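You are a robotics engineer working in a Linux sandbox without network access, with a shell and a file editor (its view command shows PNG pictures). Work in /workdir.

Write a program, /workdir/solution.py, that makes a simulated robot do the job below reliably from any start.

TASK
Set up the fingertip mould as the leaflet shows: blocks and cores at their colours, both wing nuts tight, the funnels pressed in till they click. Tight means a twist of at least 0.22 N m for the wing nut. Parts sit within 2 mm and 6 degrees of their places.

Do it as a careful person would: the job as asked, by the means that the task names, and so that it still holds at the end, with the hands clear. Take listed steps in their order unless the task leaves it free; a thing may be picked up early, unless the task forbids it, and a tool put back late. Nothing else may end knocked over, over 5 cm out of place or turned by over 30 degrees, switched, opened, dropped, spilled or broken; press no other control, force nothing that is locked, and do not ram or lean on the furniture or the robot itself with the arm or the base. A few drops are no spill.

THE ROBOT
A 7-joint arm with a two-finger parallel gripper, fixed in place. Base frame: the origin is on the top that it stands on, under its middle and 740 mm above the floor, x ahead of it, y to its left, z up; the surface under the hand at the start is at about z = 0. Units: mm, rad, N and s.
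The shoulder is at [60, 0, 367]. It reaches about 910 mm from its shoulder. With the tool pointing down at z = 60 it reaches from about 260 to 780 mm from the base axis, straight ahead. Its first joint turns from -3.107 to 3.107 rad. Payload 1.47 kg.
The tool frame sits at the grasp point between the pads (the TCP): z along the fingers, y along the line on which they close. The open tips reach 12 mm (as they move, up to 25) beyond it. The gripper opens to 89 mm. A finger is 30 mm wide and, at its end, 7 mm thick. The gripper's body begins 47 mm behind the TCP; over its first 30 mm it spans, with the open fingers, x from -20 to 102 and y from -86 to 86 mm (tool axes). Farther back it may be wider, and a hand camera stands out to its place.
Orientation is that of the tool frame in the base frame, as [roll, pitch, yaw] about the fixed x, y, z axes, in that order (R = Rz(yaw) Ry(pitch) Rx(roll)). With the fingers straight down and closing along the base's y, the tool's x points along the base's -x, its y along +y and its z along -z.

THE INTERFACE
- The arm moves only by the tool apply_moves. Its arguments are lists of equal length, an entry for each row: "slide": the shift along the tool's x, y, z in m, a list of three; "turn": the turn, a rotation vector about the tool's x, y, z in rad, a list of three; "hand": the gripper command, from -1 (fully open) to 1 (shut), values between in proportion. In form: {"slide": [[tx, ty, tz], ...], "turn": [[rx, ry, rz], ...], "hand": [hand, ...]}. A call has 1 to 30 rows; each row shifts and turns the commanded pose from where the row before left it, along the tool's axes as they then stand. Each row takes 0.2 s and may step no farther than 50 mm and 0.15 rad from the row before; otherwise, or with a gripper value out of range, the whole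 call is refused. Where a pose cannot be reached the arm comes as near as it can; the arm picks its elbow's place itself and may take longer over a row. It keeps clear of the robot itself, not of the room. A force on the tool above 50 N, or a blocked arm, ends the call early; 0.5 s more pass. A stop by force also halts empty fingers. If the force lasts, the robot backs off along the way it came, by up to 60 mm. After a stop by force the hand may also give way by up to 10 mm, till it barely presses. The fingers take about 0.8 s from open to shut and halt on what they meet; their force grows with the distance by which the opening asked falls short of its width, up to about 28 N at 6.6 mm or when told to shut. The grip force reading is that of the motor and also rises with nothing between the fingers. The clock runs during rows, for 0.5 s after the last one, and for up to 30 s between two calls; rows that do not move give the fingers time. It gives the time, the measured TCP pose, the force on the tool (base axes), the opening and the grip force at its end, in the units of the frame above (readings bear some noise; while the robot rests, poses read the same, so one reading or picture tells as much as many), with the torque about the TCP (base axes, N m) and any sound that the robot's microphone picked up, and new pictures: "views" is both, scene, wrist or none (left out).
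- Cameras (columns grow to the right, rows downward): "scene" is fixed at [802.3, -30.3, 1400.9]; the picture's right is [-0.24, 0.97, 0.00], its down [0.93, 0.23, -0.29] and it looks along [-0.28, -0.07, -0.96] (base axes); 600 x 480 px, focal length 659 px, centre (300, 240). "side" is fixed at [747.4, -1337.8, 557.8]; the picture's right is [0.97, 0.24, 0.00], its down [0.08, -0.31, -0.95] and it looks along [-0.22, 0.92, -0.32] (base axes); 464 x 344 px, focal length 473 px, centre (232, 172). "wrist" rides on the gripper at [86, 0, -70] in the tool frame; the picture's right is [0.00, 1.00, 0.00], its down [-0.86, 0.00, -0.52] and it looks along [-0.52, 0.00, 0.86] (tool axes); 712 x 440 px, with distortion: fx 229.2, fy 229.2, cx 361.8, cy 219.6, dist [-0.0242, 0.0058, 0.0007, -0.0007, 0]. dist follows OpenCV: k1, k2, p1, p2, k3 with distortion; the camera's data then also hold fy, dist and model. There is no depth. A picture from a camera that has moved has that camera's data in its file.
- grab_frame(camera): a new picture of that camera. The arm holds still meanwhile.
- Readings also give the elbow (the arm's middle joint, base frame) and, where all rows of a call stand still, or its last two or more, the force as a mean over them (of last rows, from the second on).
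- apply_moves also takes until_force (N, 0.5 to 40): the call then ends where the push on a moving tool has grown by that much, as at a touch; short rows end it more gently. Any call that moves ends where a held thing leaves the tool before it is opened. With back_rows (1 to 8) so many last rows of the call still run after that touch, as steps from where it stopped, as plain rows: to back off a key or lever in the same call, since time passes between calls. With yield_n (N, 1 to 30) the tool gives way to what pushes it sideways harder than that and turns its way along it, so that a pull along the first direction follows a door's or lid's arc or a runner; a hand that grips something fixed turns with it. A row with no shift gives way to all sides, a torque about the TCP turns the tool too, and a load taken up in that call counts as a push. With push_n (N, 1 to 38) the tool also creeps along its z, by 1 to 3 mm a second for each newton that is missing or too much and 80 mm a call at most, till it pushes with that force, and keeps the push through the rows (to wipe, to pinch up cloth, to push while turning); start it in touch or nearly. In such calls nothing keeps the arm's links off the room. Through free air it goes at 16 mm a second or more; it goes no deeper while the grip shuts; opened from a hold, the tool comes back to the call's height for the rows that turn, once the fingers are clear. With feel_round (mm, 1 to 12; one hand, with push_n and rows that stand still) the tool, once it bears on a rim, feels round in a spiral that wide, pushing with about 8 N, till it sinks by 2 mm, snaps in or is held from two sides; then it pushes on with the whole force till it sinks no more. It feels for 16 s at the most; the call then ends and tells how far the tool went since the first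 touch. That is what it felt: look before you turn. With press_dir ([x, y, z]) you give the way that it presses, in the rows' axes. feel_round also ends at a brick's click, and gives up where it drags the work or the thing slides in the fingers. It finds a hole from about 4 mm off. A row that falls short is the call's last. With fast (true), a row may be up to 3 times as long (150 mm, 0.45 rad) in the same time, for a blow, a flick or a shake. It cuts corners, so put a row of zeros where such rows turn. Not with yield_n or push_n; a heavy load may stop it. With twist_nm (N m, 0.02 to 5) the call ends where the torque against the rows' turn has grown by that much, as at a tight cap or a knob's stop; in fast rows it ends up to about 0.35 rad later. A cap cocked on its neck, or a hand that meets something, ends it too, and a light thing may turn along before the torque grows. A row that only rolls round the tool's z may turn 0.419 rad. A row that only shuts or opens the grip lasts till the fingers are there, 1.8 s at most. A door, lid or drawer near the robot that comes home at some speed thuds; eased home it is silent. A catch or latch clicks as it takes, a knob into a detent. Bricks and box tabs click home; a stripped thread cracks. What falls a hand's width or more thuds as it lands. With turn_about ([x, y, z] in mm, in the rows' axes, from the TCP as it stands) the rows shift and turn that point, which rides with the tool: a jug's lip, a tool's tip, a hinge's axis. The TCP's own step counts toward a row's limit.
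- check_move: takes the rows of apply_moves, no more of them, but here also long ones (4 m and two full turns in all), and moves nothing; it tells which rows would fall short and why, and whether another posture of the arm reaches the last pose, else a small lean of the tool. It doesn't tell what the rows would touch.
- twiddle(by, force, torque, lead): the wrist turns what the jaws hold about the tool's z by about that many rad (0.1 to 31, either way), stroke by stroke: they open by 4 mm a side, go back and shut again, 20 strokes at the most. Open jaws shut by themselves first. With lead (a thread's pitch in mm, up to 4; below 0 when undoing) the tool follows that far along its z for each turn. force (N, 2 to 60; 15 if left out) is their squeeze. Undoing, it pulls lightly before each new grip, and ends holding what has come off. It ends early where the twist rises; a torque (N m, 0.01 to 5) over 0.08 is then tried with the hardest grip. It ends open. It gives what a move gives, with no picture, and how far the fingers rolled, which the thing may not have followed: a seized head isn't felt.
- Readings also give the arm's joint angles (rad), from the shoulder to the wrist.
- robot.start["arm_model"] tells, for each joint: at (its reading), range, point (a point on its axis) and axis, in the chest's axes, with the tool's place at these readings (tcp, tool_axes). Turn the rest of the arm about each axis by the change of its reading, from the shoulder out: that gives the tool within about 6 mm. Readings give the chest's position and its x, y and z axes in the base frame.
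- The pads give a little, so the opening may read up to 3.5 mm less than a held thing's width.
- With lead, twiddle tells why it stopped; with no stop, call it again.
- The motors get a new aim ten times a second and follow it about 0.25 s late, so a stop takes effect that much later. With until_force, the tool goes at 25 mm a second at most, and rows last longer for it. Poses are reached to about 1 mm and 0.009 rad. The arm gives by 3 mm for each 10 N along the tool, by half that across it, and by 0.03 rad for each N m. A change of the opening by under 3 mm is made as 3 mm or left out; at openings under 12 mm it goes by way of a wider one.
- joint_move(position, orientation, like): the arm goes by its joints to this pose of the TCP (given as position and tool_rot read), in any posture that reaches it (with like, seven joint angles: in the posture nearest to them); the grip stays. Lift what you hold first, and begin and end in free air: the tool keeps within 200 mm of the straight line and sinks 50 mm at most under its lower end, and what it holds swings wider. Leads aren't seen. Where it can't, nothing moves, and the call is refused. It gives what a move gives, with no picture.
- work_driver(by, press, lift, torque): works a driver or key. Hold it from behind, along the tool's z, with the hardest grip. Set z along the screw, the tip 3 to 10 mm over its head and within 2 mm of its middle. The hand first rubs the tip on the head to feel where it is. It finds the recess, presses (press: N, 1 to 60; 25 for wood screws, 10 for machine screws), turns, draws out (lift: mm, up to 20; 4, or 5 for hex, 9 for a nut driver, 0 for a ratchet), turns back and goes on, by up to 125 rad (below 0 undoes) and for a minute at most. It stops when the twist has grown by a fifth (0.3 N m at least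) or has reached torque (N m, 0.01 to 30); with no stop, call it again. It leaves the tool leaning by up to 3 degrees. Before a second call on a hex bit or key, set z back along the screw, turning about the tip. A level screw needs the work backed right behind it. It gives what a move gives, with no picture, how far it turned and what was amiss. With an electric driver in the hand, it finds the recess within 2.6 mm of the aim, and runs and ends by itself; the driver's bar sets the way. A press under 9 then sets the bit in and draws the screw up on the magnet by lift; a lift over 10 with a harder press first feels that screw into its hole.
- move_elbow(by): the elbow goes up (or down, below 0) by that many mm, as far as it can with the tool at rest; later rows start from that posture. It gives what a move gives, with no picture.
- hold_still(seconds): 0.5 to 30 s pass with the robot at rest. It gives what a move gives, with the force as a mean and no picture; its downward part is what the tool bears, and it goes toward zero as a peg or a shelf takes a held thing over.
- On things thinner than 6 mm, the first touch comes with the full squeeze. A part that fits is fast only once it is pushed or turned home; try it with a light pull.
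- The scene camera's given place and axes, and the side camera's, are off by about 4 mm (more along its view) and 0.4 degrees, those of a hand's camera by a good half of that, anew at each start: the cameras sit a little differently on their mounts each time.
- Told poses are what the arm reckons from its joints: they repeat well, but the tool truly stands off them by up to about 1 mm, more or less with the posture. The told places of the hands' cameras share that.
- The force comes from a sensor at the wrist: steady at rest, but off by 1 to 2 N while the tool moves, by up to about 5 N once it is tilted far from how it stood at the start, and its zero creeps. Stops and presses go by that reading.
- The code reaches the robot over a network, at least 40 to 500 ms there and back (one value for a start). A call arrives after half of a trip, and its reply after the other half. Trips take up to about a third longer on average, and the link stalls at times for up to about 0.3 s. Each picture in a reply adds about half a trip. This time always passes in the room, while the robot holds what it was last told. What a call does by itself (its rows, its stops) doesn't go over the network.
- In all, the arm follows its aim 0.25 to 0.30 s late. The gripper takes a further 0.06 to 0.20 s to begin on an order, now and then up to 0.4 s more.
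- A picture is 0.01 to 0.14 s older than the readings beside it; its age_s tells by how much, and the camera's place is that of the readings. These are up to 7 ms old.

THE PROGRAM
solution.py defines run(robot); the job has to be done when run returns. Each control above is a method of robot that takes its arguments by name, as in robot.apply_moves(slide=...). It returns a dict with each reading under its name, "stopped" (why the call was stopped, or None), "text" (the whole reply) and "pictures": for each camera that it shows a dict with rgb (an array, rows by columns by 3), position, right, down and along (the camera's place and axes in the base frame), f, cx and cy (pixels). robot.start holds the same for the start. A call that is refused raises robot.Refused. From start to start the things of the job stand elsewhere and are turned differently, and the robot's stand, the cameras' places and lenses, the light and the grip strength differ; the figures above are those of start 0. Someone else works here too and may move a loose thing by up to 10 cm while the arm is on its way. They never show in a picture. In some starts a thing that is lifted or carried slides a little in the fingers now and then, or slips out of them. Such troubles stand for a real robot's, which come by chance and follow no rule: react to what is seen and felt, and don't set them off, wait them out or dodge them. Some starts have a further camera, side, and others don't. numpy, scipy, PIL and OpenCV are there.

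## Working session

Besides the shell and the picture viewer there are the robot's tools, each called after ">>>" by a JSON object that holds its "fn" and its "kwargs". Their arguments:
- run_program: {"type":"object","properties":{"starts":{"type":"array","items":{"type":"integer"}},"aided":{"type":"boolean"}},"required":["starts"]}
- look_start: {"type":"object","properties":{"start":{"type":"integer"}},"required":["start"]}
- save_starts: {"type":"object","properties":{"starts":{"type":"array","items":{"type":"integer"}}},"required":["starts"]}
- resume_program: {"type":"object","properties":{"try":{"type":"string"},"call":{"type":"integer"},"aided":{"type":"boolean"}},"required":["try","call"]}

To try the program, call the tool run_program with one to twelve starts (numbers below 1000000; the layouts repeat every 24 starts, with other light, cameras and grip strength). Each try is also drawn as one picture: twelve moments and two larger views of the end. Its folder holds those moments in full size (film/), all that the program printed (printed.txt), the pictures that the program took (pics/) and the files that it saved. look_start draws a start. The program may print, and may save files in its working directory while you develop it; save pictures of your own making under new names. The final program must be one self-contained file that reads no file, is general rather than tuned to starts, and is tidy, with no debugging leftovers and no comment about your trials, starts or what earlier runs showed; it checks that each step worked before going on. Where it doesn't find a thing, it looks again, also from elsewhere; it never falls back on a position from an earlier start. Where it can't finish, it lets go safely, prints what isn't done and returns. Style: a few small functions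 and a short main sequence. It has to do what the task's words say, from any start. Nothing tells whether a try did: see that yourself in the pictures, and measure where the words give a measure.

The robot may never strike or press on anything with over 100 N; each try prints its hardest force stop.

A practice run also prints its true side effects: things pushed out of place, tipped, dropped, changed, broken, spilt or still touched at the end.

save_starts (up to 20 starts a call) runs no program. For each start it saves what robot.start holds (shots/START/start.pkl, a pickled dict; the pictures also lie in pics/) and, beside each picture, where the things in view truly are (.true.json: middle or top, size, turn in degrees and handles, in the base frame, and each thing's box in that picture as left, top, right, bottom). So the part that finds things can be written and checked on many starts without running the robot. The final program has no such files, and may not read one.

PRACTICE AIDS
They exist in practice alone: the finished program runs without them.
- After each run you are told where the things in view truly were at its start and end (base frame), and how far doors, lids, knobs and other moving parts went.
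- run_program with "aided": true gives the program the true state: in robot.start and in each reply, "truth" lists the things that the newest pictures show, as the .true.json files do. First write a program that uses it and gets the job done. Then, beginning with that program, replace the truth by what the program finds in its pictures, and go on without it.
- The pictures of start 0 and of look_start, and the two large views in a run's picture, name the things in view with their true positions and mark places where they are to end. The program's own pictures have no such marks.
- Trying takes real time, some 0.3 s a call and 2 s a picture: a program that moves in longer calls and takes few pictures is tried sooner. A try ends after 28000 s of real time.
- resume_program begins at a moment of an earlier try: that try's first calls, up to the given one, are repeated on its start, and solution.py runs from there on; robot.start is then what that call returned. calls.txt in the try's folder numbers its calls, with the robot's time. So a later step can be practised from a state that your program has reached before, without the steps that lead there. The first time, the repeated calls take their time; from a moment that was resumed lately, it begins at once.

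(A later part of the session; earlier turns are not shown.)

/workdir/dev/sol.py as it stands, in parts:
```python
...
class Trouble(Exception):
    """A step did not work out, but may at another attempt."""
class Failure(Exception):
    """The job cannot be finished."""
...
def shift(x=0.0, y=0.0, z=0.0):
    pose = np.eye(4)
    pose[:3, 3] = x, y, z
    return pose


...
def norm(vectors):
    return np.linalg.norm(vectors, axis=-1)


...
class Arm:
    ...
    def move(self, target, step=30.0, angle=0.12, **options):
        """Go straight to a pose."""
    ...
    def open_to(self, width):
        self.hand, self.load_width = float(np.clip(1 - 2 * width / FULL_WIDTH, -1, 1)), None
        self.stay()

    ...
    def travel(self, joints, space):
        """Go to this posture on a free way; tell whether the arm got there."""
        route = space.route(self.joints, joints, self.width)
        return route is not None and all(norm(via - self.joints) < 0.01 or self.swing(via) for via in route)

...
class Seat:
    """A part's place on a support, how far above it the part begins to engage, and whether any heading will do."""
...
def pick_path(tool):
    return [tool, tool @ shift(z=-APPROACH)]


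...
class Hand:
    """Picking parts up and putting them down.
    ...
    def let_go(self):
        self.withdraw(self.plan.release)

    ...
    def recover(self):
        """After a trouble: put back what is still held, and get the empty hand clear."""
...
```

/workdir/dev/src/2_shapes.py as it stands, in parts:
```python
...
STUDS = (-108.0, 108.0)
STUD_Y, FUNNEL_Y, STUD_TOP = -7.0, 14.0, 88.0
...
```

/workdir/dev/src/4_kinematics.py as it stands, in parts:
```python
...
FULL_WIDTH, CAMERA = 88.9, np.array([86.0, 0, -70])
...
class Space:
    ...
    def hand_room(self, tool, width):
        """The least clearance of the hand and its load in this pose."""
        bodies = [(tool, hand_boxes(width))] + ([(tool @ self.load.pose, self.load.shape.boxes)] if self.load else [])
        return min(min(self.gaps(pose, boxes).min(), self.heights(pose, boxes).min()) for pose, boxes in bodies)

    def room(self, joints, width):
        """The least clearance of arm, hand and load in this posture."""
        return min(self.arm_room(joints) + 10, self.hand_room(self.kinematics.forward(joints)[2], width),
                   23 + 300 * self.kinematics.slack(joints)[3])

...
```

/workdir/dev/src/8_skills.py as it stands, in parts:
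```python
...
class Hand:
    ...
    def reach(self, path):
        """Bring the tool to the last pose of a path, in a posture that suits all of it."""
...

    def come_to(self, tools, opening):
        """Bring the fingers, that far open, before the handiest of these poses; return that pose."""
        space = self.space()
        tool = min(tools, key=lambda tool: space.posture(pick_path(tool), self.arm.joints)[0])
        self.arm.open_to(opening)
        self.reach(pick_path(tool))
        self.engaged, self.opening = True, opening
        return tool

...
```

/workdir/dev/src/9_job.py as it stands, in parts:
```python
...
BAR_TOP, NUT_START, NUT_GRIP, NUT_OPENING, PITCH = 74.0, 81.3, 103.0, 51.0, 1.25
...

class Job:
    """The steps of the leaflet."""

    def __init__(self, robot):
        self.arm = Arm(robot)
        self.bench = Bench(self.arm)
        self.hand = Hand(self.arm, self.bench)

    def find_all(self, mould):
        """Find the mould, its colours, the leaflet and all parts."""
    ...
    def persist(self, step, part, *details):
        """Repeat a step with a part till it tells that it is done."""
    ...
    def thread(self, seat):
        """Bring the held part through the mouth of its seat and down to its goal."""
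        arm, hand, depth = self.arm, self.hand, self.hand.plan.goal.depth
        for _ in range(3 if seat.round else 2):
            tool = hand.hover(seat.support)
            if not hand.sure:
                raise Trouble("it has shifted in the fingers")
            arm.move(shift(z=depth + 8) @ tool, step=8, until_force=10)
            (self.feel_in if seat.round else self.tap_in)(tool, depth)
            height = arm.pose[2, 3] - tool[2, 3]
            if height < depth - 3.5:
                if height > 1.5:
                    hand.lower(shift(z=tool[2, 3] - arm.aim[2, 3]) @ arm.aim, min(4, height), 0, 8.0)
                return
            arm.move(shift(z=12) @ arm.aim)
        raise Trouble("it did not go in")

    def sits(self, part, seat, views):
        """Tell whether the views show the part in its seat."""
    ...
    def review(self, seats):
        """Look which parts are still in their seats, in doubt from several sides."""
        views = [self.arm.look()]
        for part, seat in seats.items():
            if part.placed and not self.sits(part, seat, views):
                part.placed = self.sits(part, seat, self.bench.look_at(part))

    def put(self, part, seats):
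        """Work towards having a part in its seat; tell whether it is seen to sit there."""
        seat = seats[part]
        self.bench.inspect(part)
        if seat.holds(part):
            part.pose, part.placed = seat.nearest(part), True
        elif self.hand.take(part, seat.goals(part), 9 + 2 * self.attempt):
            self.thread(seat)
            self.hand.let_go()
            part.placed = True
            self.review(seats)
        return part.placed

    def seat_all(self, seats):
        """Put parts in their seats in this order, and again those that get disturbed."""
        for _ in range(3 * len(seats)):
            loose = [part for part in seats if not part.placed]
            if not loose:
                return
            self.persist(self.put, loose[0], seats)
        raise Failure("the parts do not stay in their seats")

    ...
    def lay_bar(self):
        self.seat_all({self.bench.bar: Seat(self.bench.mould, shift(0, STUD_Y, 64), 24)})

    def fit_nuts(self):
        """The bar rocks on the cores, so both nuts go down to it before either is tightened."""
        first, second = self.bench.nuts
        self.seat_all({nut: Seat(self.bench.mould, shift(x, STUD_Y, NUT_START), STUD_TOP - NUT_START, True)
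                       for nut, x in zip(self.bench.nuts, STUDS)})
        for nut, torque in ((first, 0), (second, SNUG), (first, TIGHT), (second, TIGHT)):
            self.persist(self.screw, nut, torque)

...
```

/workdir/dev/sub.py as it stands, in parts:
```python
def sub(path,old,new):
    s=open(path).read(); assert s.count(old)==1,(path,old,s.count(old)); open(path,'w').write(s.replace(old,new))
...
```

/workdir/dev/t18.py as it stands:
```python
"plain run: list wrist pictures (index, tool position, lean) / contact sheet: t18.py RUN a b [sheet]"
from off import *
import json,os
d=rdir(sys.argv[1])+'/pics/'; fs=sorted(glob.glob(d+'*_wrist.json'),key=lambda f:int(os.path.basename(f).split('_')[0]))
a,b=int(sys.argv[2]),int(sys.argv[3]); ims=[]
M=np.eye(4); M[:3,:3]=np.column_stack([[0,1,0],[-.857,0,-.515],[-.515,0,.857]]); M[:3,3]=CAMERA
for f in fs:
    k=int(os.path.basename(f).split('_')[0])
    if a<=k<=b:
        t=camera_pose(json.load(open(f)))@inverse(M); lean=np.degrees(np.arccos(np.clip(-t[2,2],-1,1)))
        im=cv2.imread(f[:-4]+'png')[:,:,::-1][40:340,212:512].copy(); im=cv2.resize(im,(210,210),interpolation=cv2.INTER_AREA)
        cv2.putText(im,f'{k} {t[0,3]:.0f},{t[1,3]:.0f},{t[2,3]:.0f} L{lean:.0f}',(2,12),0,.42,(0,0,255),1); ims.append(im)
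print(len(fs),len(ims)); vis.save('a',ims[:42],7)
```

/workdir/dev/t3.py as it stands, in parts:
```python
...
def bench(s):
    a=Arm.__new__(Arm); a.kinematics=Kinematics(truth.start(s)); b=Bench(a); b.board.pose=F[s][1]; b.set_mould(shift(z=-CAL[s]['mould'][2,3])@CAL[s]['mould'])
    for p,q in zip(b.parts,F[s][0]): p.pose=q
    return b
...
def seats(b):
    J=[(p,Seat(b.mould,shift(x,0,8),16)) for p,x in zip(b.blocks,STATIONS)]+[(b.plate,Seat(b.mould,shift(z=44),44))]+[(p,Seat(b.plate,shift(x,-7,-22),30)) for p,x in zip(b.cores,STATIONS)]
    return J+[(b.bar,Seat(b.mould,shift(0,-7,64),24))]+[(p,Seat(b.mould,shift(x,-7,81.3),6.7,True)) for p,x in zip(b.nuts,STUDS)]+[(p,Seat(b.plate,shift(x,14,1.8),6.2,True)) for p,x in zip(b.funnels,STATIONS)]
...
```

View /workdir/view/a.png

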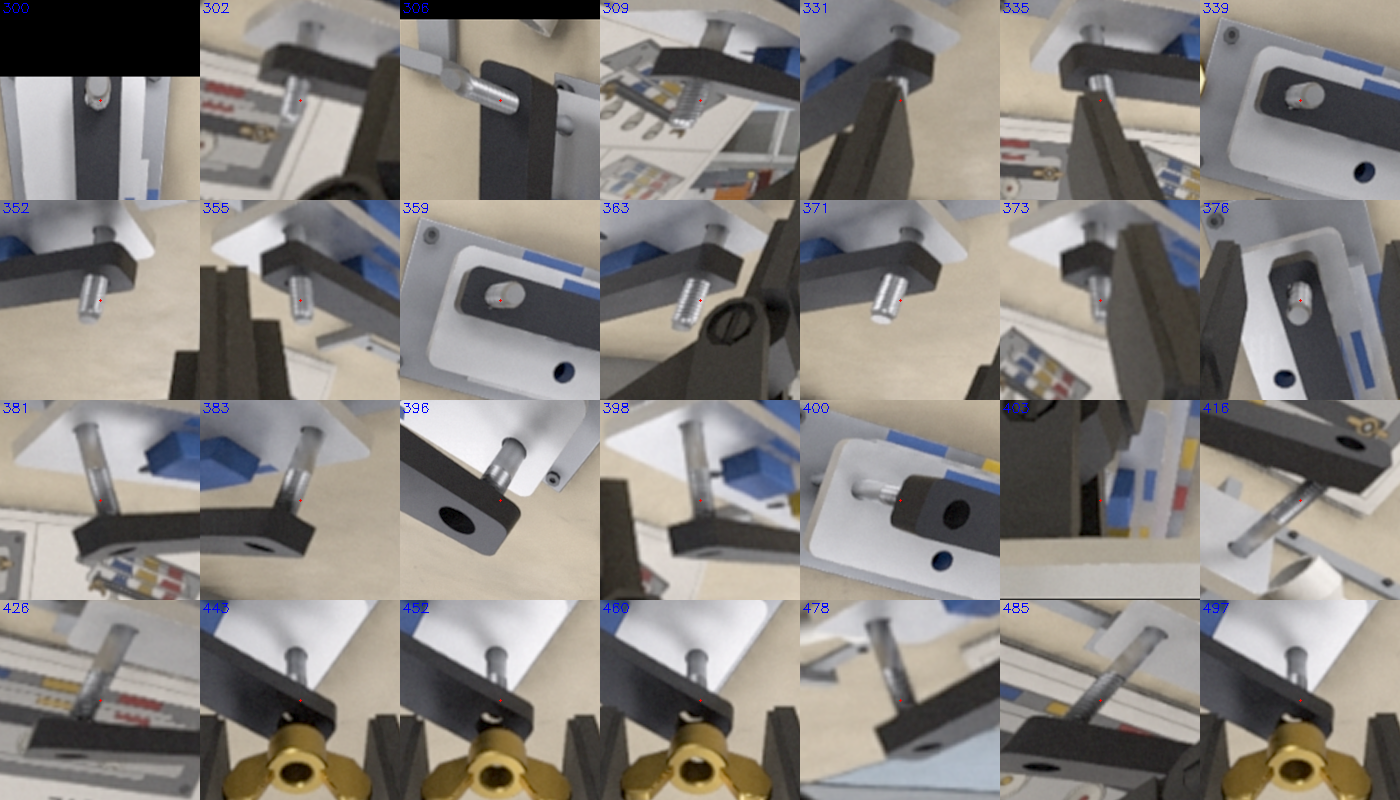

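```bash
cd /workdir/dev; cat src/5_arm.py src/6_bench.py; sed -n '95,234p' src/4_kinematics.py
```

```text
# --------------------------------------------------------------------------------------- arm

class Arm:
    """The robot's controls, the pose that it is told to hold (aim), and what its last reply told."""

    def __init__(self, robot):
        self.robot, self.kinematics = robot, Kinematics(robot.start)
        self.load_width, self.snaps = None, 0
        self.read(robot.start)
        self.aim, self.hand = self.pose, -1.0
        self.mount = inverse(self.pose) @ camera_pose(robot.start["pictures"]["wrist"])

    def read(self, reply):
        self.reply, self.width = reply, reply["grip_width"]
        self.snaps += any(sound in str(reply.get("heard")) for sound in ("snap", "click"))
        self.joints, self.force = np.array(reply["joint angles"]), np.array(reply.get("mean force", reply["force"]))
        self.pose = shift(*reply["position"])
        self.pose[:3, :3] = Rotation.from_euler("xyz", reply["tool_rot"]).as_matrix()
        if self.load_width and (self.width < self.load_width - 4.5 or "left the tool" in reply["text"]):
            self.aim, self.load_width = self.pose, None
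            raise Trouble("the part slipped out of the fingers")
        return reply["stopped"]

    def send(self, slides, turns, **options):
        """Run rows, evened out to the steps that the robot keeps; tell why it stopped short, if it did."""
        slides, turns = (np.diff(np.cumsum(rows, 0).round(digits), axis=0, prepend=0) for rows, digits in ((slides, 1), (turns, 3)))
        try:
            return self.read(self.robot.apply_moves(slide=(slides / 1000).tolist(), turn=turns.tolist(),
                                                    hand=[self.hand] * len(slides), **options))
        except self.robot.Refused as refusal:
            self.aim = self.pose
            raise Trouble(f"a move was refused ({refusal})")

    def move(self, target, step=30.0, angle=0.12, **options):
        """Go straight to a pose."""
        start, twist = self.aim, offset(self.aim, target)
        count = int(max(norm(twist[:3]) / step, norm(twist[3:]) / angle)) + 1
        rows = [twist.reshape(2, 3) @ nudge(start, twist * k / count)[:3, :3] / count for k in range(count)]
        self.aim = target
        for i in range(0, count, 30):
            if self.send(*np.stack(rows[i:i + 30], 1), **options):
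                weights = twist * [1, 1, 1, 2500, 2500, 2500]
                self.aim = nudge(start, twist * (offset(start, self.pose) @ weights) / (twist @ weights + 1e-9))
                break
        if "now the measured one" in self.reply["text"] or norm(offset(self.aim, self.pose) * [1, 1, 1, 100, 100, 100]) > 8:
            self.aim = self.pose
        return self.reply["stopped"]

    def roll(self, angle, step, torque):
        """Turn the hand about its own axis, but no farther than till it meets that torque."""
        count = int(abs(angle) / step) + 1
        stopped = self.send(np.zeros((count, 3)), [Z * angle / count] * count, twist_nm=torque)
        self.aim = self.pose if stopped else self.aim @ turn(Z * angle)
        return stopped

    def stay(self, rows=1, **options):
        stopped = self.send(np.zeros((rows, 3)), np.zeros((rows, 3)), **options)
        if stopped:
            self.aim = self.pose
        return stopped

    def push(self, force, rows, way=np.zeros(3), **options):
        """Keep pushing downwards with that force, and meanwhile go that way."""
        axes = self.aim[:3, :3]
        self.send([way @ axes / rows] * rows, np.zeros((rows, 3)), push_n=force, press_dir=(-Z @ axes).tolist(), **options)
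        self.aim = self.pose

    def open_to(self, width):
        self.hand, self.load_width = float(np.clip(1 - 2 * width / FULL_WIDTH, -1, 1)), None
        self.stay()

    def hop(self, joints):
        """Go by the joints to this posture; tell whether the robot would."""
        tool = self.kinematics.forward(joints)[2]
        angles = Rotation.from_matrix(tool[:3, :3]).as_euler("xyz")
        try:
            stopped = self.read(self.robot.joint_move(position=tool[:3, 3].tolist(), orientation=angles.tolist(),
                                                      like=joints.tolist()))
        except self.robot.Refused:
            return False
        self.aim = self.pose if stopped else tool
        if stopped:
            raise Trouble(f"the arm was stopped on its way ({stopped})")
        return True

    def swing(self, joints, splits=3):
        """Turn the joints evenly to this posture, in hops over which the tool goes nearly straight."""
        places = self.kinematics.forward(np.linspace(self.joints, joints, 9))[2][:, :3, 3]
        if (norm(places - np.linspace(places[0], places[-1], 9)).max() > 130
                or places[:, 2].min() < min(places[[0, -1], 2]) - 30):
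            return self.swing((self.joints + joints) / 2, splits) and self.swing(joints, splits)
        if self.hop(joints):
            return True
        if splits == 0:
            self.kinematics.refused.append(joints)
            return False
        return self.swing((self.joints + joints) / 2, splits - 1) and self.swing(joints, splits - 1)

    def travel(self, joints, space):
        """Go to this posture on a free way; tell whether the arm got there."""
        route = space.route(self.joints, joints, self.width)
        return route is not None and all(norm(via - self.joints) < 0.01 or self.swing(via) for via in route)

    def look(self):
        """A picture from the hand's camera."""
        self.stay(views="wrist")
        boxes = hand_boxes(self.width)[:-2]
        hand = Thing("hand", Shape([box(*(limits + [[-1], [1]]).T) for limits in boxes], spacing=99), self.pose)
        return View(self.reply["pictures"]["wrist"], self.pose, self.mount, [hand])

    def overview(self):
        """A picture from the fixed camera above the table."""
        picture = self.robot.grab_frame(camera="scene")["pictures"]["scene"]
        return View(picture, np.eye(4), camera_pose(picture))
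# ------------------------------------------------------------------------------------- bench

def mould_guesses(view, count=4, cell=4.0):
    """Likely poses of the mould: where it and its two racks show grey against the table."""
    xs, ys = np.arange(-200, 1100, cell), np.arange(-950, 750, cell)
    spots = np.stack(np.meshgrid(xs, ys, [15.0]), -1)[:, :, 0]
    pixels = view.project(spots).astype(np.float32)
    plan = cv2.remap(view.masks["grey"] - view.masks["table"], pixels, None, cv2.INTER_LINEAR)
    half, guesses = int(400 / cell), []
    for yaw in np.arange(0, 360, 3) * DEG:
        template = np.zeros((2 * half + 1,) * 2, np.float32)
        for grow, value in ((28, -1), (0, 1)):
            for length, width, x, y, weight in ((280, 90, 0, 0, 0.6), (180, 26, -285, 20, 1.3), (160, 26, 275, 20, 1.3)):
                corners = carry(turn(Z * yaw), oblong(length + grow, width + grow, 0, x, y))[:, :2] / cell + half
                cv2.fillConvexPoly(template, np.round(corners * 16).astype(np.int32), value * (weight if value > 0 else 1), shift=4)
        _, score, _, (i, j) = cv2.minMaxLoc(cv2.filter2D(plan, -1, template, borderType=cv2.BORDER_CONSTANT))
        guesses.append((score, shift(xs[i], ys[j]) @ turn(Z * yaw)))
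    best = []
    for _, pose in sorted(guesses, key=lambda guess: -guess[0]):
        if all(norm(offset(pose, other) * [1, 1, 1, 0, 0, 200]) > 60 for other in best):
            best.append(pose)
    return best[:count]


class Bench:
    """What stands where, and the looking that finds it out."""

    def __init__(self, arm):
        self.arm = arm
        self.mould, self.board = Thing("mould", MOULD), Thing("leaflet", BOARD)
        self.frame = [Thing("stand", shape, np.eye(4), "any") for shape in (STAND, PEDESTAL, COLUMN, POLE)]
        self.fixtures, self.easel, self.labels = [], [], []
        self.blocks = [new_part(BLOCK_KINDS[colour], colour) for colour in COLOURS]
        self.cores = [new_part(CORE_KIND, colour) for colour in COLOURS]
        self.plate, self.bar = new_part(PLATE_KIND, "grey"), new_part(BAR_KIND, "black")
        self.nuts = [new_part(NUT_KIND, "yellow") for _ in STUDS]
        self.funnels = [new_part(FUNNEL_KIND, "cream") for _ in STATIONS]
        self.parts = [self.plate, self.bar, *self.blocks, *self.cores, *self.nuts, *self.funnels]

    def set_mould(self, pose):
        """Place the mould, and with it the racks and rests of its work station and the parts' homes on them."""
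        self.mould.pose = pose
        self.fixtures = [self.mould] + [Thing(name, shape, pose @ shift(x, y)) for name, shape, x, y in (
            ("core rack", CORE_RACK, -285, 20), ("funnel rack", FUNNEL_RACK, 275, 20),
            ("plate rests", PLATE_RESTS, -200, 115), ("bar rests", BAR_RESTS, 200, 115), ("bolts", MOULD_BOLTS, 0, 0))]
        for parts, rack, xs, z in zip((self.cores, self.funnels, [self.plate], [self.bar]), self.fixtures[1:],
                                      ((-62, 0, 62), (-58, 0, 58), (0,), (0,)), (4, 7, 12, 12)):
            for part in parts:
                part.homes = [rack.pose @ shift(x, 0, z) for x in xs]
        leaflets = [pose @ shift(x, 252) for x in (-90, 90)] if self.board.pose is None else [self.board.pose]
        self.easel = [Thing("leaflet", shape, at, "any") for at in leaflets for shape in (EASEL, BEHIND_EASEL)]

    def things(self, *but):
        return [thing for thing in self.frame + self.fixtures + self.labels + self.easel + self.parts
                if thing.pose is not None and thing not in but]

    def space(self, *but, load=None):
        return Space(self.arm.kinematics, self.things(*but), load)

    def peer(self, target, distance, earlier=(), lean=0.0, part=None):
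        """Take a picture of a place, or of the part there, from about that far and from another side than the earlier views."""
        arm, space, options = self.arm, self.space(), []
        aim = CAMERA + distance * np.array([-np.sin(14 * DEG), 0, np.cos(14 * DEG)])
        around, screens = target + ring(25, 5, corners=8), self.frame + self.easel
        if part:
            around, screens = part.cloud[::len(part.cloud) // 24], self.things(part)
        for yaw, tilt in product(np.arange(0, 360, 30) * DEG, np.array([-25, 0, 20, 40]) * DEG):
            tool = shift(*target) @ turn(Z * yaw) @ turn(Y * (PI + tilt)) @ shift(*-aim)
            postures, eye = arm.kinematics.postures(tool), carry(tool, CAMERA)
            if len(postures) and tool[2, 3] > 55:
                costs = arm.kinematics.strain(postures) + 0.25 * norm(postures - arm.joints)
                same_side = sum(max(0, 0.2 + unit(eye - target)[:2] @ unit(view.eye - target)[:2] * 2
                                    + tool[:3, 1] @ view.pose[:3, 0] / 2) for view in earlier)
                hidden = np.any([thing.hides(around, eye) for thing in screens], 0).mean()
                options.append((costs.min() + 3 * same_side + 3 * abs(tilt - lean) + 15 * hidden, postures[costs.argmin()]))
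        for _, joints in sorted(options, key=lambda option: option[0]):
            if space.room(joints, FULL_WIDTH) > 25 and arm.travel(joints, space):
                return arm.look()
        raise Trouble("there is no way to look at the table")

    def find_mould(self):
        """Find the mould from above, confirm it with the hand's camera, and calibrate that camera on it."""
        arm = self.arm
        for aside in (0.0, 0.9, -1.8, 0.9):
            if aside:
                arm.swing(arm.joints + aside * np.eye(7)[0])
            for guess in mould_guesses(arm.overview(), 2):
                self.set_mould(guess)
                views = [self.peer(self.mould.middle * [1, 1, 0], 340)]
                self.mould.pose = mould_guesses(views[0], 1)[0]
                if fit(self.mould, views, [8, 8, 4, 0.005, 0.005, 0.04]) > 0.4:
                    self.set_mould(self.mould.pose)
                    return views
        raise Trouble("the mould was not found")

    def calibrate(self, views):
        """Fit the mould's pose and the hand camera's true place on its mount to these views."""
        self.mould.pose = shift(*self.mould.pose[:2, 3]) @ turn(Z * heading(self.mould.pose[:3, 0]))
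        for reaches in ((18, 8, 4, 3), (2, 1.5, 1.5)):
            fit(self.mould, views, [5, 5, 0, 0, 0, 0.02], reaches=reaches,
                camera_spread=np.array([3, 3, 4, 0.005, 0.005, 0.005]))
        self.set_mould(self.mould.pose)

    def survey(self, views):
        """Look at the mould from near, and at both ends of the work station from two sides."""
        for x, lean in ((-70, 20), (70, -25), (70, 20), (-70, -25)):
            views.append(self.peer(carry(self.mould.pose, X * x), 240, views[-2:], lean * DEG))
        self.calibrate(views)
        for x in (-300, 300):
            views.append(self.peer(carry(self.mould.pose, [x, -40, 0]), 340))
            views.append(self.peer(carry(self.mould.pose, [x, -40, 0]), 340, views[-1:]))
        self.calibrate(views)
        return views

    def read_labels(self, views):
        """Which colour each station of the mould has."""
        self.labels = []
        for x in STATIONS:
            spots = carry(self.mould.pose, box(x + np.array([-9, 0, 9]), [-39.5], [8]))
            votes = {colour: sum(sample(view.masks[colour], view.project(spots)[None])[0] @ view.sees(spots, [self.mould])
                                 for view in views) for colour in COLOURS}
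            self.labels.append(Thing("label", LABEL, self.mould.pose @ shift(x), max(votes, key=votes.get)))
        if len({label.colour for label in self.labels}) < len(COLOURS):
            raise Trouble("the colours on the mould could not be read")

    def find_leaflet(self, views):
        boards = [Thing("leaflet", BOARD, self.mould.pose @ shift(x, 267), "grey") for x in range(-96, 97, 12)]
        shares = [fit(board, views, [8, 10, 1, 0.001, 0.001, 0.05], self.frame, (10, 6, 4, 3, 2)) for board in boards]
        if max(shares) > 0.68:
            self.board = boards[np.argmax(shares)]
            self.set_mould(self.mould.pose)

    def take_stock(self, views, parts):
        """Find in the views those of the parts whose places are not known."""
        spots = carry(self.mould.pose, level_grid((0, 0), 620, 380, 4))
        for part in parts:
            if part.pose is None:
                part.pose = locate(part, views, self.things(), spots)

    def confirm(self, part, views, spread=(5, 5, 1.5, 0.02, 0.02, 0.08)):
        """Refine a part's pose from the views if they show it about there; tell whether they do."""
        there = part.expected_at(part.pose)
        if views and fit(there, views, spread, self.things(part)) > 0.45:
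            part.pose = there.pose
            return True
        return False

    def look_over(self, place, distance, part=None):
        """Pictures of a place from two sides and from above."""
        views = [self.peer(place, distance, (), -25 * DEG, part)]
        views += [self.peer(place, distance, views, -25 * DEG, part)]
        return views + [self.peer(place, distance, (), 20 * DEG, part)]

    def look_at(self, part):
        return self.look_over(np.append(part.middle[:2], np.clip(part.middle[2] - 25, 0, 50)), 170 + part.shape.radius, part)

    def search(self, *parts):
        """Look all over the table till these parts are found."""
        places = (0, -60), (300, -120), (-300, -120), (-300, 90), (0, 90), (300, 90), (500, 0), (-500, 0), (0, -250)
        for distance, (x, y) in product((300, 220), places):
            if all(part.pose is not None for part in parts):
                return
            place = carry(self.mould.pose, [x, y, 0])
            views = self.look_over(place, distance)
            self.take_stock(views, parts)
            for part in parts:
                if part.pose is None:
                    part.pose = locate(part, views, self.things(), level_grid(place, 200, 200, 4), anyhow=True)

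    def inspect(self, part):
        """Find out from near how a part and its neighbours lie."""
        for _ in range(4):
            self.search(part)
            if part.pose is None:
                raise Failure(f"the {part.name} was not found")
            place, views = part.middle, self.look_at(part)
            spots = level_grid(place, 200, 200, 4)
            part.pose = locate(part, views, self.things(part), spots, anyhow=True)
            if part.pose is not None and norm((part.middle - place)[:2]) < 45:
                break
        else:
            raise Trouble("it could not be made out")
        part.pose = likeliest(part, views, self.things(part))
        for other in self.neighbours(part, 110):
            if not self.confirm(other, views, (1.5, 1.5, 0.5, 0.02, 0.02, 0.04)):
                found = locate(other, views, self.things(other), spots)
                other.pose = other.pose if found is None else found

    def neighbours(self, part, distance):
        """The loose parts within that distance of a part, the nearest first."""
        gaps = {other: cKDTree(part.cloud).query(other.cloud)[0].min()
                for other in self.parts if other is not part and not other.placed and other.pose is not None}
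        return sorted((other for other in gaps if gaps[other] < distance), key=gaps.get)
        places[:, 2] = np.maximum(places[:, 2], height)
        return [start, *map(self.moved, np.linspace(start, goal, count), places), goal]

    def strain(self, joints):
        """How awkward postures are: near the joints' ends, stretched out, or with a low or twisted elbow."""
        _, q2, q3, q4, q5, _, _ = np.moveaxis(joints, -1, 0)
        return ((np.maximum(0, 1 - self.slack(joints) / 0.3) ** 2).sum(-1) + 1.5 * np.maximum(0, 1 - (q4 - 0.4) / 0.45) ** 2
                + 0.4 * q3 ** 2 + 0.15 * q5 ** 2 + 0.3 * np.maximum(0, -q2) ** 2)


def fingertip(width):
    """How far the fingers reach beyond the TCP at this opening."""
    return np.sqrt(55 ** 2 - (width / 2 - 9) ** 2) - 30.04


def hand_boxes(width):
    """The hand as boxes (lowest corner, highest corner) in the tool's frame; the fingers' ends come first."""
    y, z = width / 2, fingertip(width)
    side = np.array([[[-15, y, z - 12], [15, y + 8, z]],
                     [[-15, y, z - 38], [15, y + 12, z - 12]],
                     [[-12, y, z - 52], [12, y + 24, z - 38]],
                     [[-18, 0, -100], [18, y + 40, z - 52]]])
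    other_side = side.copy()
    other_side[:, :, 1] = -side[:, ::-1, 1]
    body = [[[-20, -50, -77], [20, 50, -47]], [[-38, -56, -150], [38, 56, -77]], [[20, -24, -105], [103, 24, -58]]]
    return np.concatenate([np.stack([side, other_side], 1).reshape(-1, 2, 3), body])


def box_distances(points, boxes):
    """For each box, how far the nearest of the points is from it (below 0: inside)."""
    if len(points) == 0:
        return np.full(len(boxes), np.inf)
    outside = np.maximum(boxes[:, :1] - points, points - boxes[:, 1:])
    return (norm(np.maximum(outside, 0)) + np.minimum(outside.max(2), 0)).min(1)


class Space:
    """The free space between the table and some things, for the arm with its hand and load."""

    def __init__(self, kinematics, things, load=None):
        self.kinematics, self.load = kinematics, load
        self.points = np.vstack([thing.cloud for thing in things])
        self.tree = cKDTree(self.points)

    def near(self, place, radius):
        return self.points[norm(self.points - place) < radius]

    def posture(self, tools, start=None):
        """The cost of the best posture in which the arm can go through these poses, and its joints at the last."""
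        joints, costs = None, 0.0
        for tool in tools:
            postures = self.kinematics.postures(tool)
            if len(postures) == 0:
                return np.inf, None
            room = self.arm_room(postures)
            strain = self.kinematics.strain(postures) + np.where(room > 0, np.maximum(0, 1 - room / 35) ** 2 * 2, np.inf)
            if joints is not None:
                steps = norm(postures[:, None] - joints)
                strain = strain + (costs + np.where(steps < 0.9, steps ** 2, np.inf)).min(1)
            joints, costs = postures, strain
        if start is not None:
            costs = costs + 0.1 * len(tools) * norm(joints - start)
        return costs.min() / len(tools), joints[costs.argmin()] if costs.min() < np.inf else None

    def gaps(self, tool, boxes):
        """For each of the boxes in the tool's frame, the distance to the nearest thing (exact up to 30)."""
        local = carry(inverse(tool), self.points)
        near = ((local > boxes[:, 0].min(0) - 30) & (local < boxes[:, 1].max(0) + 30)).all(1)
        return box_distances(local[near], boxes)

    @staticmethod
    def heights(tool, boxes):
        return tool[2, 3] + np.minimum(*np.moveaxis(boxes * tool[2, :3], 1, 0)).sum(1)

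    def arm_room(self, joints):
        """How far the arm's links keep from the things and the table, for one posture or many."""
        elbow, wrist, tool = self.kinematics.forward(joints)
        flange = tool[..., :3, 3] - 175 * tool[..., :3, 2]
        head = tool[..., :3, 3] - 240 * tool[..., :3, 2]
        balls = np.stack([0.7 * elbow + 0.3 * self.kinematics.shoulder, elbow, 0.67 * elbow + 0.33 * wrist,
                          0.33 * elbow + 0.67 * wrist, wrist, head, flange], -2)
        return (np.minimum(self.tree.query(balls)[0], balls[..., 2]) - [70, 80, 70, 70, 72, 58, 48]).min(-1)

    def hand_room(self, tool, width):
        """The least clearance of the hand and its load in this pose."""
        bodies = [(tool, hand_boxes(width))] + ([(tool @ self.load.pose, self.load.shape.boxes)] if self.load else [])
        return min(min(self.gaps(pose, boxes).min(), self.heights(pose, boxes).min()) for pose, boxes in bodies)

    def room(self, joints, width):
        """The least clearance of arm, hand and load in this posture."""
        return min(self.arm_room(joints) + 10, self.hand_room(self.kinematics.forward(joints)[2], width),
                   23 + 300 * self.kinematics.slack(joints)[3])

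    def route(self, start, goal, width, margin=22.0):
        """Postures between which the joints can turn evenly from start to goal, or None.

        A load goes straight and low where it can, so that it stays on the table if it slips.
        """
        ends = [(end, min(margin, self.room(end, width) - 3)) for end in (start, goal)]
        if ends[1][1] < -2:
            return None

        def free(a, b, enough=margin):
            steps = np.linspace(a, b, int(abs(b - a)[:6].max() / 0.035 + abs(b - a)[6] / 0.15) + 3)[1:-1]
            order = np.argsort(np.arange(len(steps)) * 0.618 % 1)
            return all(self.room(q, width) > min([enough] + [room + 40 * abs(q - end).max() for end, room in ends])
                       for q in steps[order])

        for enough, height in product((margin, margin / 2), (0, 80, 105, 130, 160, 200, 250)) if self.load else ():
            path = self.kinematics.straightened(start, goal, height)
            if all(free(a, b, enough) for a, b in zip(path, path[1:])):
                return path[1:]
        if free(start, goal):
            return [goal]
        for height in (70, 100, 130, 170, 220):
            path = [start, self.kinematics.raised(start, height), self.kinematics.raised(goal, height), goal]
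            if all(free(a, b) for a, b in zip(path, path[1:])):
                return self.shorten(path, free)
        random, trees = np.random.default_rng(0), [[[start]], [[goal]]]
        for attempt in range(300):
            spread = 0.15 + attempt / 300
            via = start + (goal - start) * random.uniform() + random.normal(0, spread, 7) * [1, 1, 1, 1, 0.5, 1, 0.5]
            via = np.clip(via - [0, 0.15, 0, 0.15, 0, 0, 0], self.kinematics.low + 0.1, self.kinematics.high - 0.1)
            if self.room(via, width) < margin:
                continue
            paths = [min(tree, key=lambda path: norm(path[-1] - via)) for tree in trees]
            joined = [free(path[-1], via) for path in paths]
            if all(joined):
                return self.shorten(paths[0] + [via] + paths[1][::-1], free)
            for tree, path, ok in zip(trees, paths, joined):
                tree += [path + [via]] * ok
        return None

    @staticmethod
    def shorten(path, free):
        short, i = [], 0
        while i < len(path) - 1:
            i = next(j for j in range(len(path) - 1, i, -1) if j == i + 1 or free(path[i], path[j]))
            short.append(path[i])
        return short
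```

```bash
cd /workdir/dev; cat sub.py; cat build.sh; grep -n "open_to" src/*.py; cat ../runs/053_start106/printed.txt; python t18.py 053_start106 75 260
```

```text
def sub(path,old,new):
    s=open(path).read(); assert s.count(old)==1,(path,old,s.count(old)); open(path,'w').write(s.replace(old,new))
def between(path,a,b):
    s=open(path).read(); i=s.index(a); return s[i:s.index(b,i)]
#!/bin/bash
# build.sh [experiment.py]: sources (+ experiment, which may redefine run) -> solution.py
cd /workdir/dev
python3 - "$@" <<'P'
import glob,sys
parts=[open(f).read().strip('\n') for f in sorted(glob.glob('src/*.py'))+sys.argv[1:]]
open('../solution.py','w').write('\n\n\n'.join(parts)+'\n')
open('sol.py','w').write('\n\n\n'.join(open(f).read().strip('\n') for f in sorted(glob.glob('src/*.py')))+'\n')
P
python3 -m py_compile ../solution.py && wc -l ../solution.py
src/5_arm.py:68:    def open_to(self, width):
src/8_skills.py:37:        self.arm.open_to(opening)
src/8_skills.py:83:        arm.open_to(0)
src/8_skills.py:106:        arm.open_to(0)
src/8_skills.py:172:        arm.open_to(width)
src/9_job.py:119:        arm.open_to(NUT_OPENING)
src/9_job.py:123:        arm.open_to(0)
yellow block: it did not go in
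yellow block: it did not go in
The mould is set up.
131 33
```

View /workdir/view/a.png

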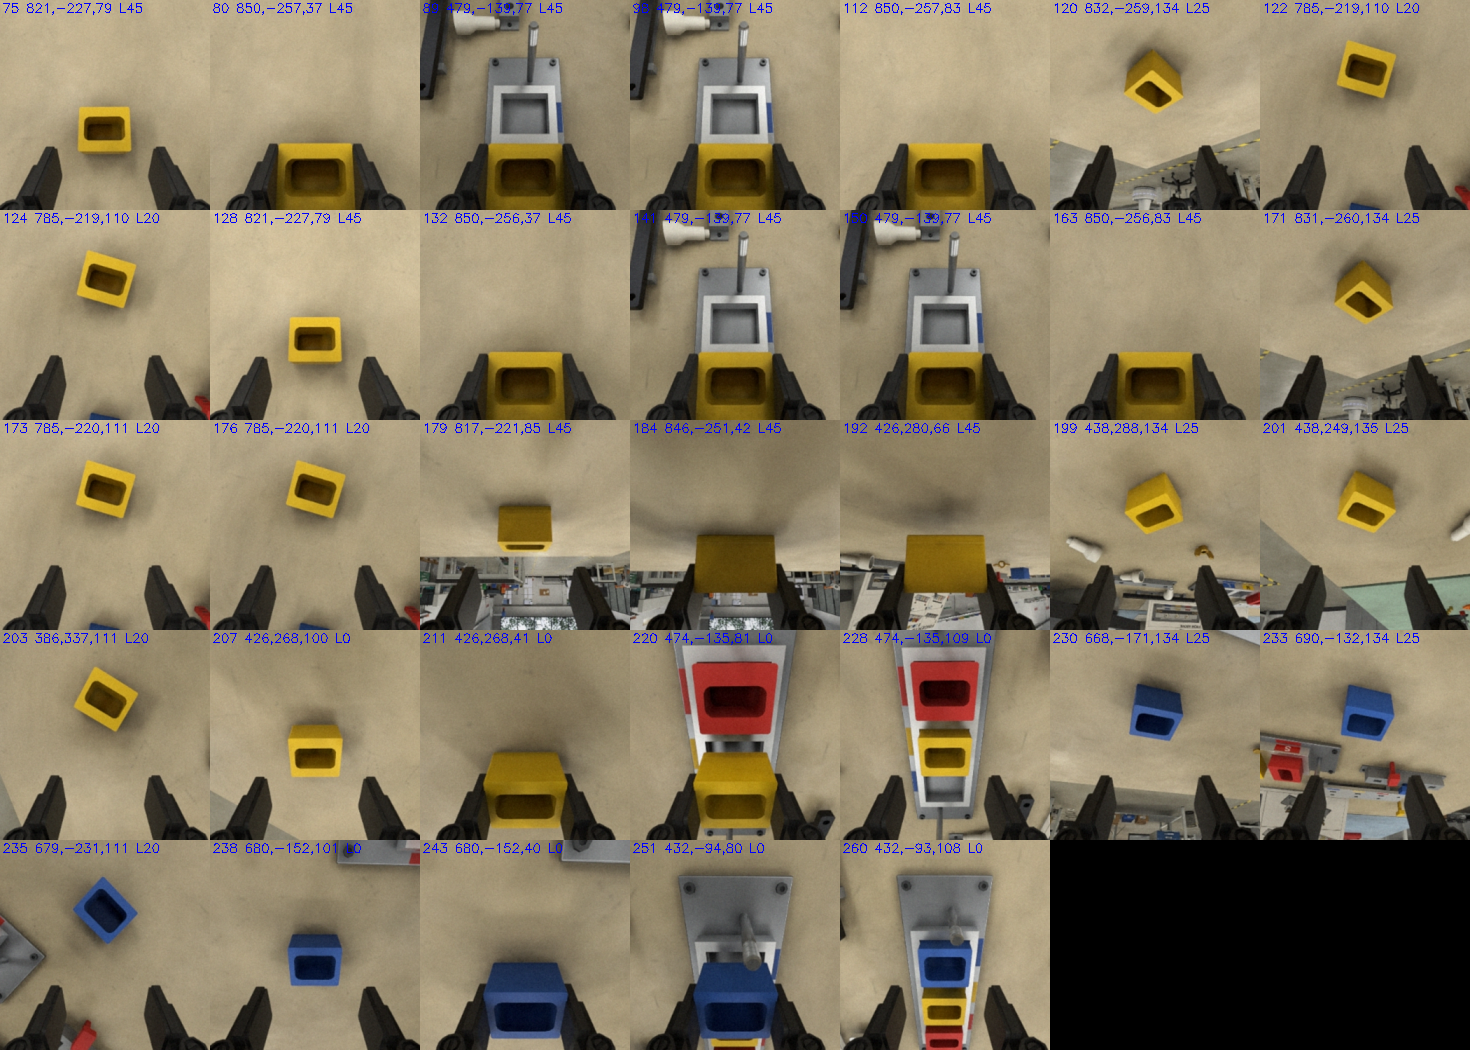

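```bash
cd /workdir/dev; python - <<'E'
from sub import *
sub('src/8_skills.py','''    def come_to(self, tools, opening):
''','''    def set_fingers(self, width):
        """Open or shut the empty fingers, after drawing them back as far as they need to stay off everything."""
        arm, space = self.arm, self.space()

        def cost(back):
            halfway, there = (shift(*share * back) @ arm.aim for share in (0.5, 1))
            rooms = [space.hand_room(halfway, arm.width)] + [space.hand_room(there, w) for w in np.linspace(arm.width, width, 5)]
            return np.maximum(0, 8 - np.array(rooms)).sum() + norm(back) / 30

        back = min((length * way for length in (0, 15, 30, 50) for way in (Z, -arm.aim[:3, 2])), key=cost)
        if back.any():
            arm.move(shift(*back) @ arm.aim, step=10, until_force=8)
        arm.open_to(width)

    def come_to(self, tools, opening):
''')
sub('src/8_skills.py','''        self.arm.open_to(opening)
        self.reach(pick_path(tool))''','''        self.set_fingers(opening)
        self.reach(pick_path(tool))''')
sub('src/8_skills.py','''        arm.open_to(0)
        self.reach(path)''','''        self.set_fingers(0)
        self.reach(path)''')
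sub('src/6_bench.py','''if space.room(joints, FULL_WIDTH) > 25 and arm.travel(joints, space):''','''if space.room(joints, FULL_WIDTH) > 25 and space.room(joints, arm.width) > 12 and arm.travel(joints, space):''')
E
cat trace.py e6.py; cat lg.sh
```

```text
import pickle as _pk, time as _time
_LOG=open('calls.log','w')
def note(*a): print('  #',*a,file=_LOG,flush=True)
class Trace:
    "dev only: logs every call"
    def __init__(s, robot):
        s.r=robot; s.start=robot.start; s.Refused=robot.Refused; s.n=0; s.q=robot.start['joint angles']; Trace.last=s; s.pk=open('replies.pkl','wb'); _pk.dump(('start',{},robot.start),s.pk)
    def __getattr__(s,name):
        f=getattr(s.r,name)
        def call(**kw):
            s.n+=1; short={k:v for k,v in kw.items() if k not in('slide','turn','hand','position','orientation','like','camera','views')}
            if 'slide' in kw:
                short.update(n=len(kw['slide']),d=(np.sum(kw['slide'],0)*1000).round(1).tolist(),h=round(kw['hand'][-1],2))
                t=np.sum(kw['turn'],0).round(3)
                if abs(t).max()>.004: short['t']=t.tolist()
            short=' '.join(f'{k}={np.round(v,2).tolist()}' for k,v in short.items()).replace(', ',',')
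            try: r=f(**kw)
            except Exception as e:
                print(s.n,name,short,'REFUSED',e,np.round(kw.get('like',0),2),'from',s.q,file=_LOG,flush=True); raise
            skip=('clock','position','tool_rot','force:','wrist_torque','grip_width','grasp_force','joint angles','elbow','chest','joints allow','taken')
            extra=[l for l in r['text'].split('\n') if not l.startswith(skip)]
            print(s.n,name[:5],short,'->',*[str(r[k]).replace(' ','') for k in('position','force','wrist_torque','grip_width') if k in r],extra if extra else '',file=_LOG,flush=True)
            _pk.dump((name,kw,r),s.pk); s.pk.flush(); Trace.last=s; s.q=r.get('joint angles',s.q)
            return r
        return call
np.set_printoptions(precision=2,suppress=True,linewidth=170)
_fit=fit; _FITS=open('fits.pkl','wb'); _QUIET=[0]
def fit(thing,views,spread,others=(),reaches=(8,4,3,2,1.5),frame=None,**kw):
    p0=thing.pose; m0=thing.middle; q=_fit(thing,views,spread,others,reaches,frame,**kw)
    if not _QUIET[0] and thing.name!='leaflet':
        R=np.eye(3) if frame is None else frame[:3,:3]
        note('fit',thing.name,round(q,2),(thing.middle-m0)@R,offset(p0,thing.pose)[3:]@R/DEG)
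        _pk.dump((Trace.last.n,thing.name,p0,thing.pose,q),_FITS); _FITS.flush()
    return q
_locate=locate
def locate(part,*a,**k):
    _QUIET[0]=1; r=_locate(part,*a,**k); _QUIET[0]=0
    note('locate',part.name,None if r is None else (part.at(r).middle,round(np.degrees(np.arccos(np.clip(r[2,2],-1,1)))))); return r
_plan=plan_transfer
def plan_transfer(part,goals,*a,**k):
    t=_time.time(); p=_plan(part,goals,*a,**k); ang=lambda t: round(np.degrees(np.arccos(min(1,-t[2,2])))*(1 if t[2,0]>0 else -1))
    note('plan',part.name,len(goals),p and f'cost {p.cost:.1f} w{p.width} open{p.opening} rel{p.release} lean {ang(part.pose@p.grasp)},{ang(p.goal.pose@p.grasp)} tcp{p.grasp[:3,3]}',f'{_time.time()-t:.1f}s'); return p
def dump(b,name='state.pkl'):
    _pk.dump(dict(mould=b.mould.pose,board=b.board.pose,fix=b.arm.mount,parts=[(p.pose,p.placed) for p in b.parts],labels=[l.colour for l in b.labels],call=Trace.last.n,hand=b.arm.hand),open(name,'wb'))
def load(b,path):
    c=_pk.load(open(path,'rb')); b.board.pose=c['board']; b.set_mould(c['mould']); b.arm.mount[:]=c['fix']; b.arm.hand=c['hand']
    b.labels=[Thing('label',LABEL,b.mould.pose@shift(x),k) for x,k in zip(STATIONS,c['labels'])]
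    for p,(q,pl) in zip(b.parts,c['parts']): p.pose,p.placed=q,pl
_run=run; _persist=Job.persist; _T0=_time.time(); _K=[0]
def persist(self,step,part,*a):
    _K[0]+=1; dump(self.bench,f's{_K[0]}.pkl'); note('=====',_K[0],step.__name__,part.name); n0=Trace.last.n
    _persist(self,step,part,*a)
    if self.attempt: note('attempts',self.attempt+1)
Job.persist=persist
_init=Trouble.__init__
def _tr(self,msg): note('TROUBLE',msg); _init(self,msg)
Trouble.__init__=_tr
def run(robot):
    _run(Trace(robot)); print('calls',Trace.last.n,'time',round(_time.time()-_T0),'cpu',round(_time.process_time()))
#!/bin/bash
# lg.sh run : condensed call log
cat $(ls -d /workdir/runs/$1* | head -1)/calls.log | sed 's/the commanded pose.*//; s/d=.0.0,0.0,0.0. //; s/.mean force[^]]*\].//; s/stopped in row/stop/; s/the force on the tool changed by as much as was asked//; s/the torque grew by the amount asked//; s/apply //; s/\.0,/,/g; s/\.0\]/]/g; s/array//' | sed "s/'stops so far[^']*',\? \?//" | cut -c1-190
```

```bash
cd /workdir/dev; python - <<'E'
from sub import *
f='src/9_job.py'
sub(f,'''        """Bring the held part through the mouth of its seat and down to its goal."""''','''        """Bring the held part through the mouth of its seat and down to its goal; tell whether it went in."""''')
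sub(f,'''                return
            arm.move(shift(z=12) @ arm.aim)
        raise Trouble("it did not go in")
''','''                return True
            arm.move(shift(z=12) @ arm.aim)
        print(f"{hand.part.name}: it did not go in")
        return False
''')
sub(f,'''        """Work towards having a part in its seat; tell whether it is seen to sit there."""''','''        """Work towards having a part in its seat; tell whether it is seen to sit there, or an earlier one is out of its own."""''')
sub(f,'''            self.thread(seat)
            self.hand.let_go()
            part.placed = True
            self.review(seats)
        return part.placed
''','''            if self.thread(seat):
                self.hand.let_go()
                part.placed = True
            self.hand.recover()
            self.review(seats)
        return first_loose(seats) is not part
''')
sub(f,'''            loose = [part for part in seats if not part.placed]
            if not loose:
                return
            self.persist(self.put, loose[0], seats)
''','''            if first_loose(seats) is None:
                return
            self.persist(self.put, first_loose(seats), seats)
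''')
sub(f,'''class Job:
''','''def first_loose(parts):
    return next((part for part in parts if not part.placed), None)


class Job:
''')
sub(f,'''        self.seat_all({self.bench.bar: Seat(self.bench.mould, shift(0, STUD_Y, 64), 24)})
''','''        self.seat_all({self.bench.bar: self.bar_seat})
''')
sub(f,'''        self.hand = Hand(self.arm, self.bench)
''','''        self.hand = Hand(self.arm, self.bench)
        self.bar_seat = Seat(self.bench.mould, shift(0, STUD_Y, 64), 24)
''')
sub(f,'''        self.seat_all({nut: Seat(self.bench.mould, shift(x, STUD_Y, NUT_START), STUD_TOP - NUT_START, True)
                       for nut, x in zip(self.bench.nuts, STUDS)})
''','''        seats = {nut: Seat(self.bench.mould, shift(x, STUD_Y, NUT_START), STUD_TOP - NUT_START, True)
                 for nut, x in zip(self.bench.nuts, STUDS)}
        self.seat_all({self.bench.bar: self.bar_seat, first: seats[first]})
        self.seat_all(seats)
''')
E
cat > e11.py <<'E'
def _stop(self): raise Failure('experiment ends')
Job.hang_cores=_stop
E
./build.sh trace.py e6.py e11.py; grep -n "STUDS *=\|STUDS," src/2_shapes.py | head -3
```

```text
1906 ../solution.py
5:STUDS = (-108.0, 108.0)
```

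>>> {"fn": "run_program", "kwargs": {"starts": [106], "aided": true}}

```text
start 106: the program ran to its end; ended at 508 s after 295 calls; force stops 0; side effects: none; picture: runs/055_start106/film.png
truly, at the start (base frame, mm): cavity block middle [728.0, -276.0, 18.0], turned 148.0 degrees; finger core middle [653.0, -297.0, 21.0], turned -122.0 degrees; cavity block middle [853.0, -259.0, 18.0], turned 134.0 degrees; finger core middle [585.0, -527.0, 21.0], turned -131.0 degrees; cavity block middle [679.0, -151.0, 18.0], turned -134.0 degrees; finger core middle [661.0, -350.0, 25.0], turned 135.0 degrees; core plate middle [532.0, -365.0, 16.0], turned 136.0 degrees; keeper bar middle [251.0, -74.0, 17.0], turned 135.0 degrees; wing nut middle [561.0, 9.0, 9.0], turned 16.0 degrees; wing nut middle [443.0, 124.0, 11.0], turned 131.0 degrees; pouring funnel middle [296.0, -43.0, 11.0], turned 121.0 degrees; pouring funnel middle [264.0, 101.0, 11.0], turned 92.0 degrees; pouring funnel middle [269.0, 241.0, 11.0], turned 172.0 degrees; leaflet middle [271.0, -313.0, 133.0], turned 134.0 degrees
truly, at the end (base frame, mm): cavity block middle [516.0, -177.0, 26.0], turned 135.0 degrees; finger core middle [653.0, -297.0, 21.0], turned -122.0 degrees; cavity block middle [474.0, -134.0, 26.0], turned 135.0 degrees; finger core middle [585.0, -527.0, 21.0], turned -131.0 degrees; cavity block middle [432.0, -92.0, 26.0], turned 135.0 degrees; finger core middle [661.0, -350.0, 25.0], turned 135.0 degrees; core plate middle [532.0, -365.0, 16.0], turned 136.0 degrees; keeper bar middle [251.0, -74.0, 17.0], turned 135.0 degrees; wing nut middle [561.0, 9.0, 9.0], turned 16.0 degrees; wing nut middle [443.0, 124.0, 11.0], turned 131.0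 degrees; pouring funnel middle [296.0, -43.0, 11.0], turned 121.0 degrees; pouring funnel middle [264.0, 101.0, 11.0], turned 92.0 degrees; pouring funnel middle [269.0, 241.0, 11.0], turned 172.0 degrees; leaflet middle [271.0, -313.0, 133.0], turned 134.0 degrees
yellow block: it did not go in
yellow block: it did not go in
yellow block: it did not go in
Stopped: experiment ends. Not done:  stop, lay bar, fit nuts, fit funnels
calls 295 time 451 cpu 65
```

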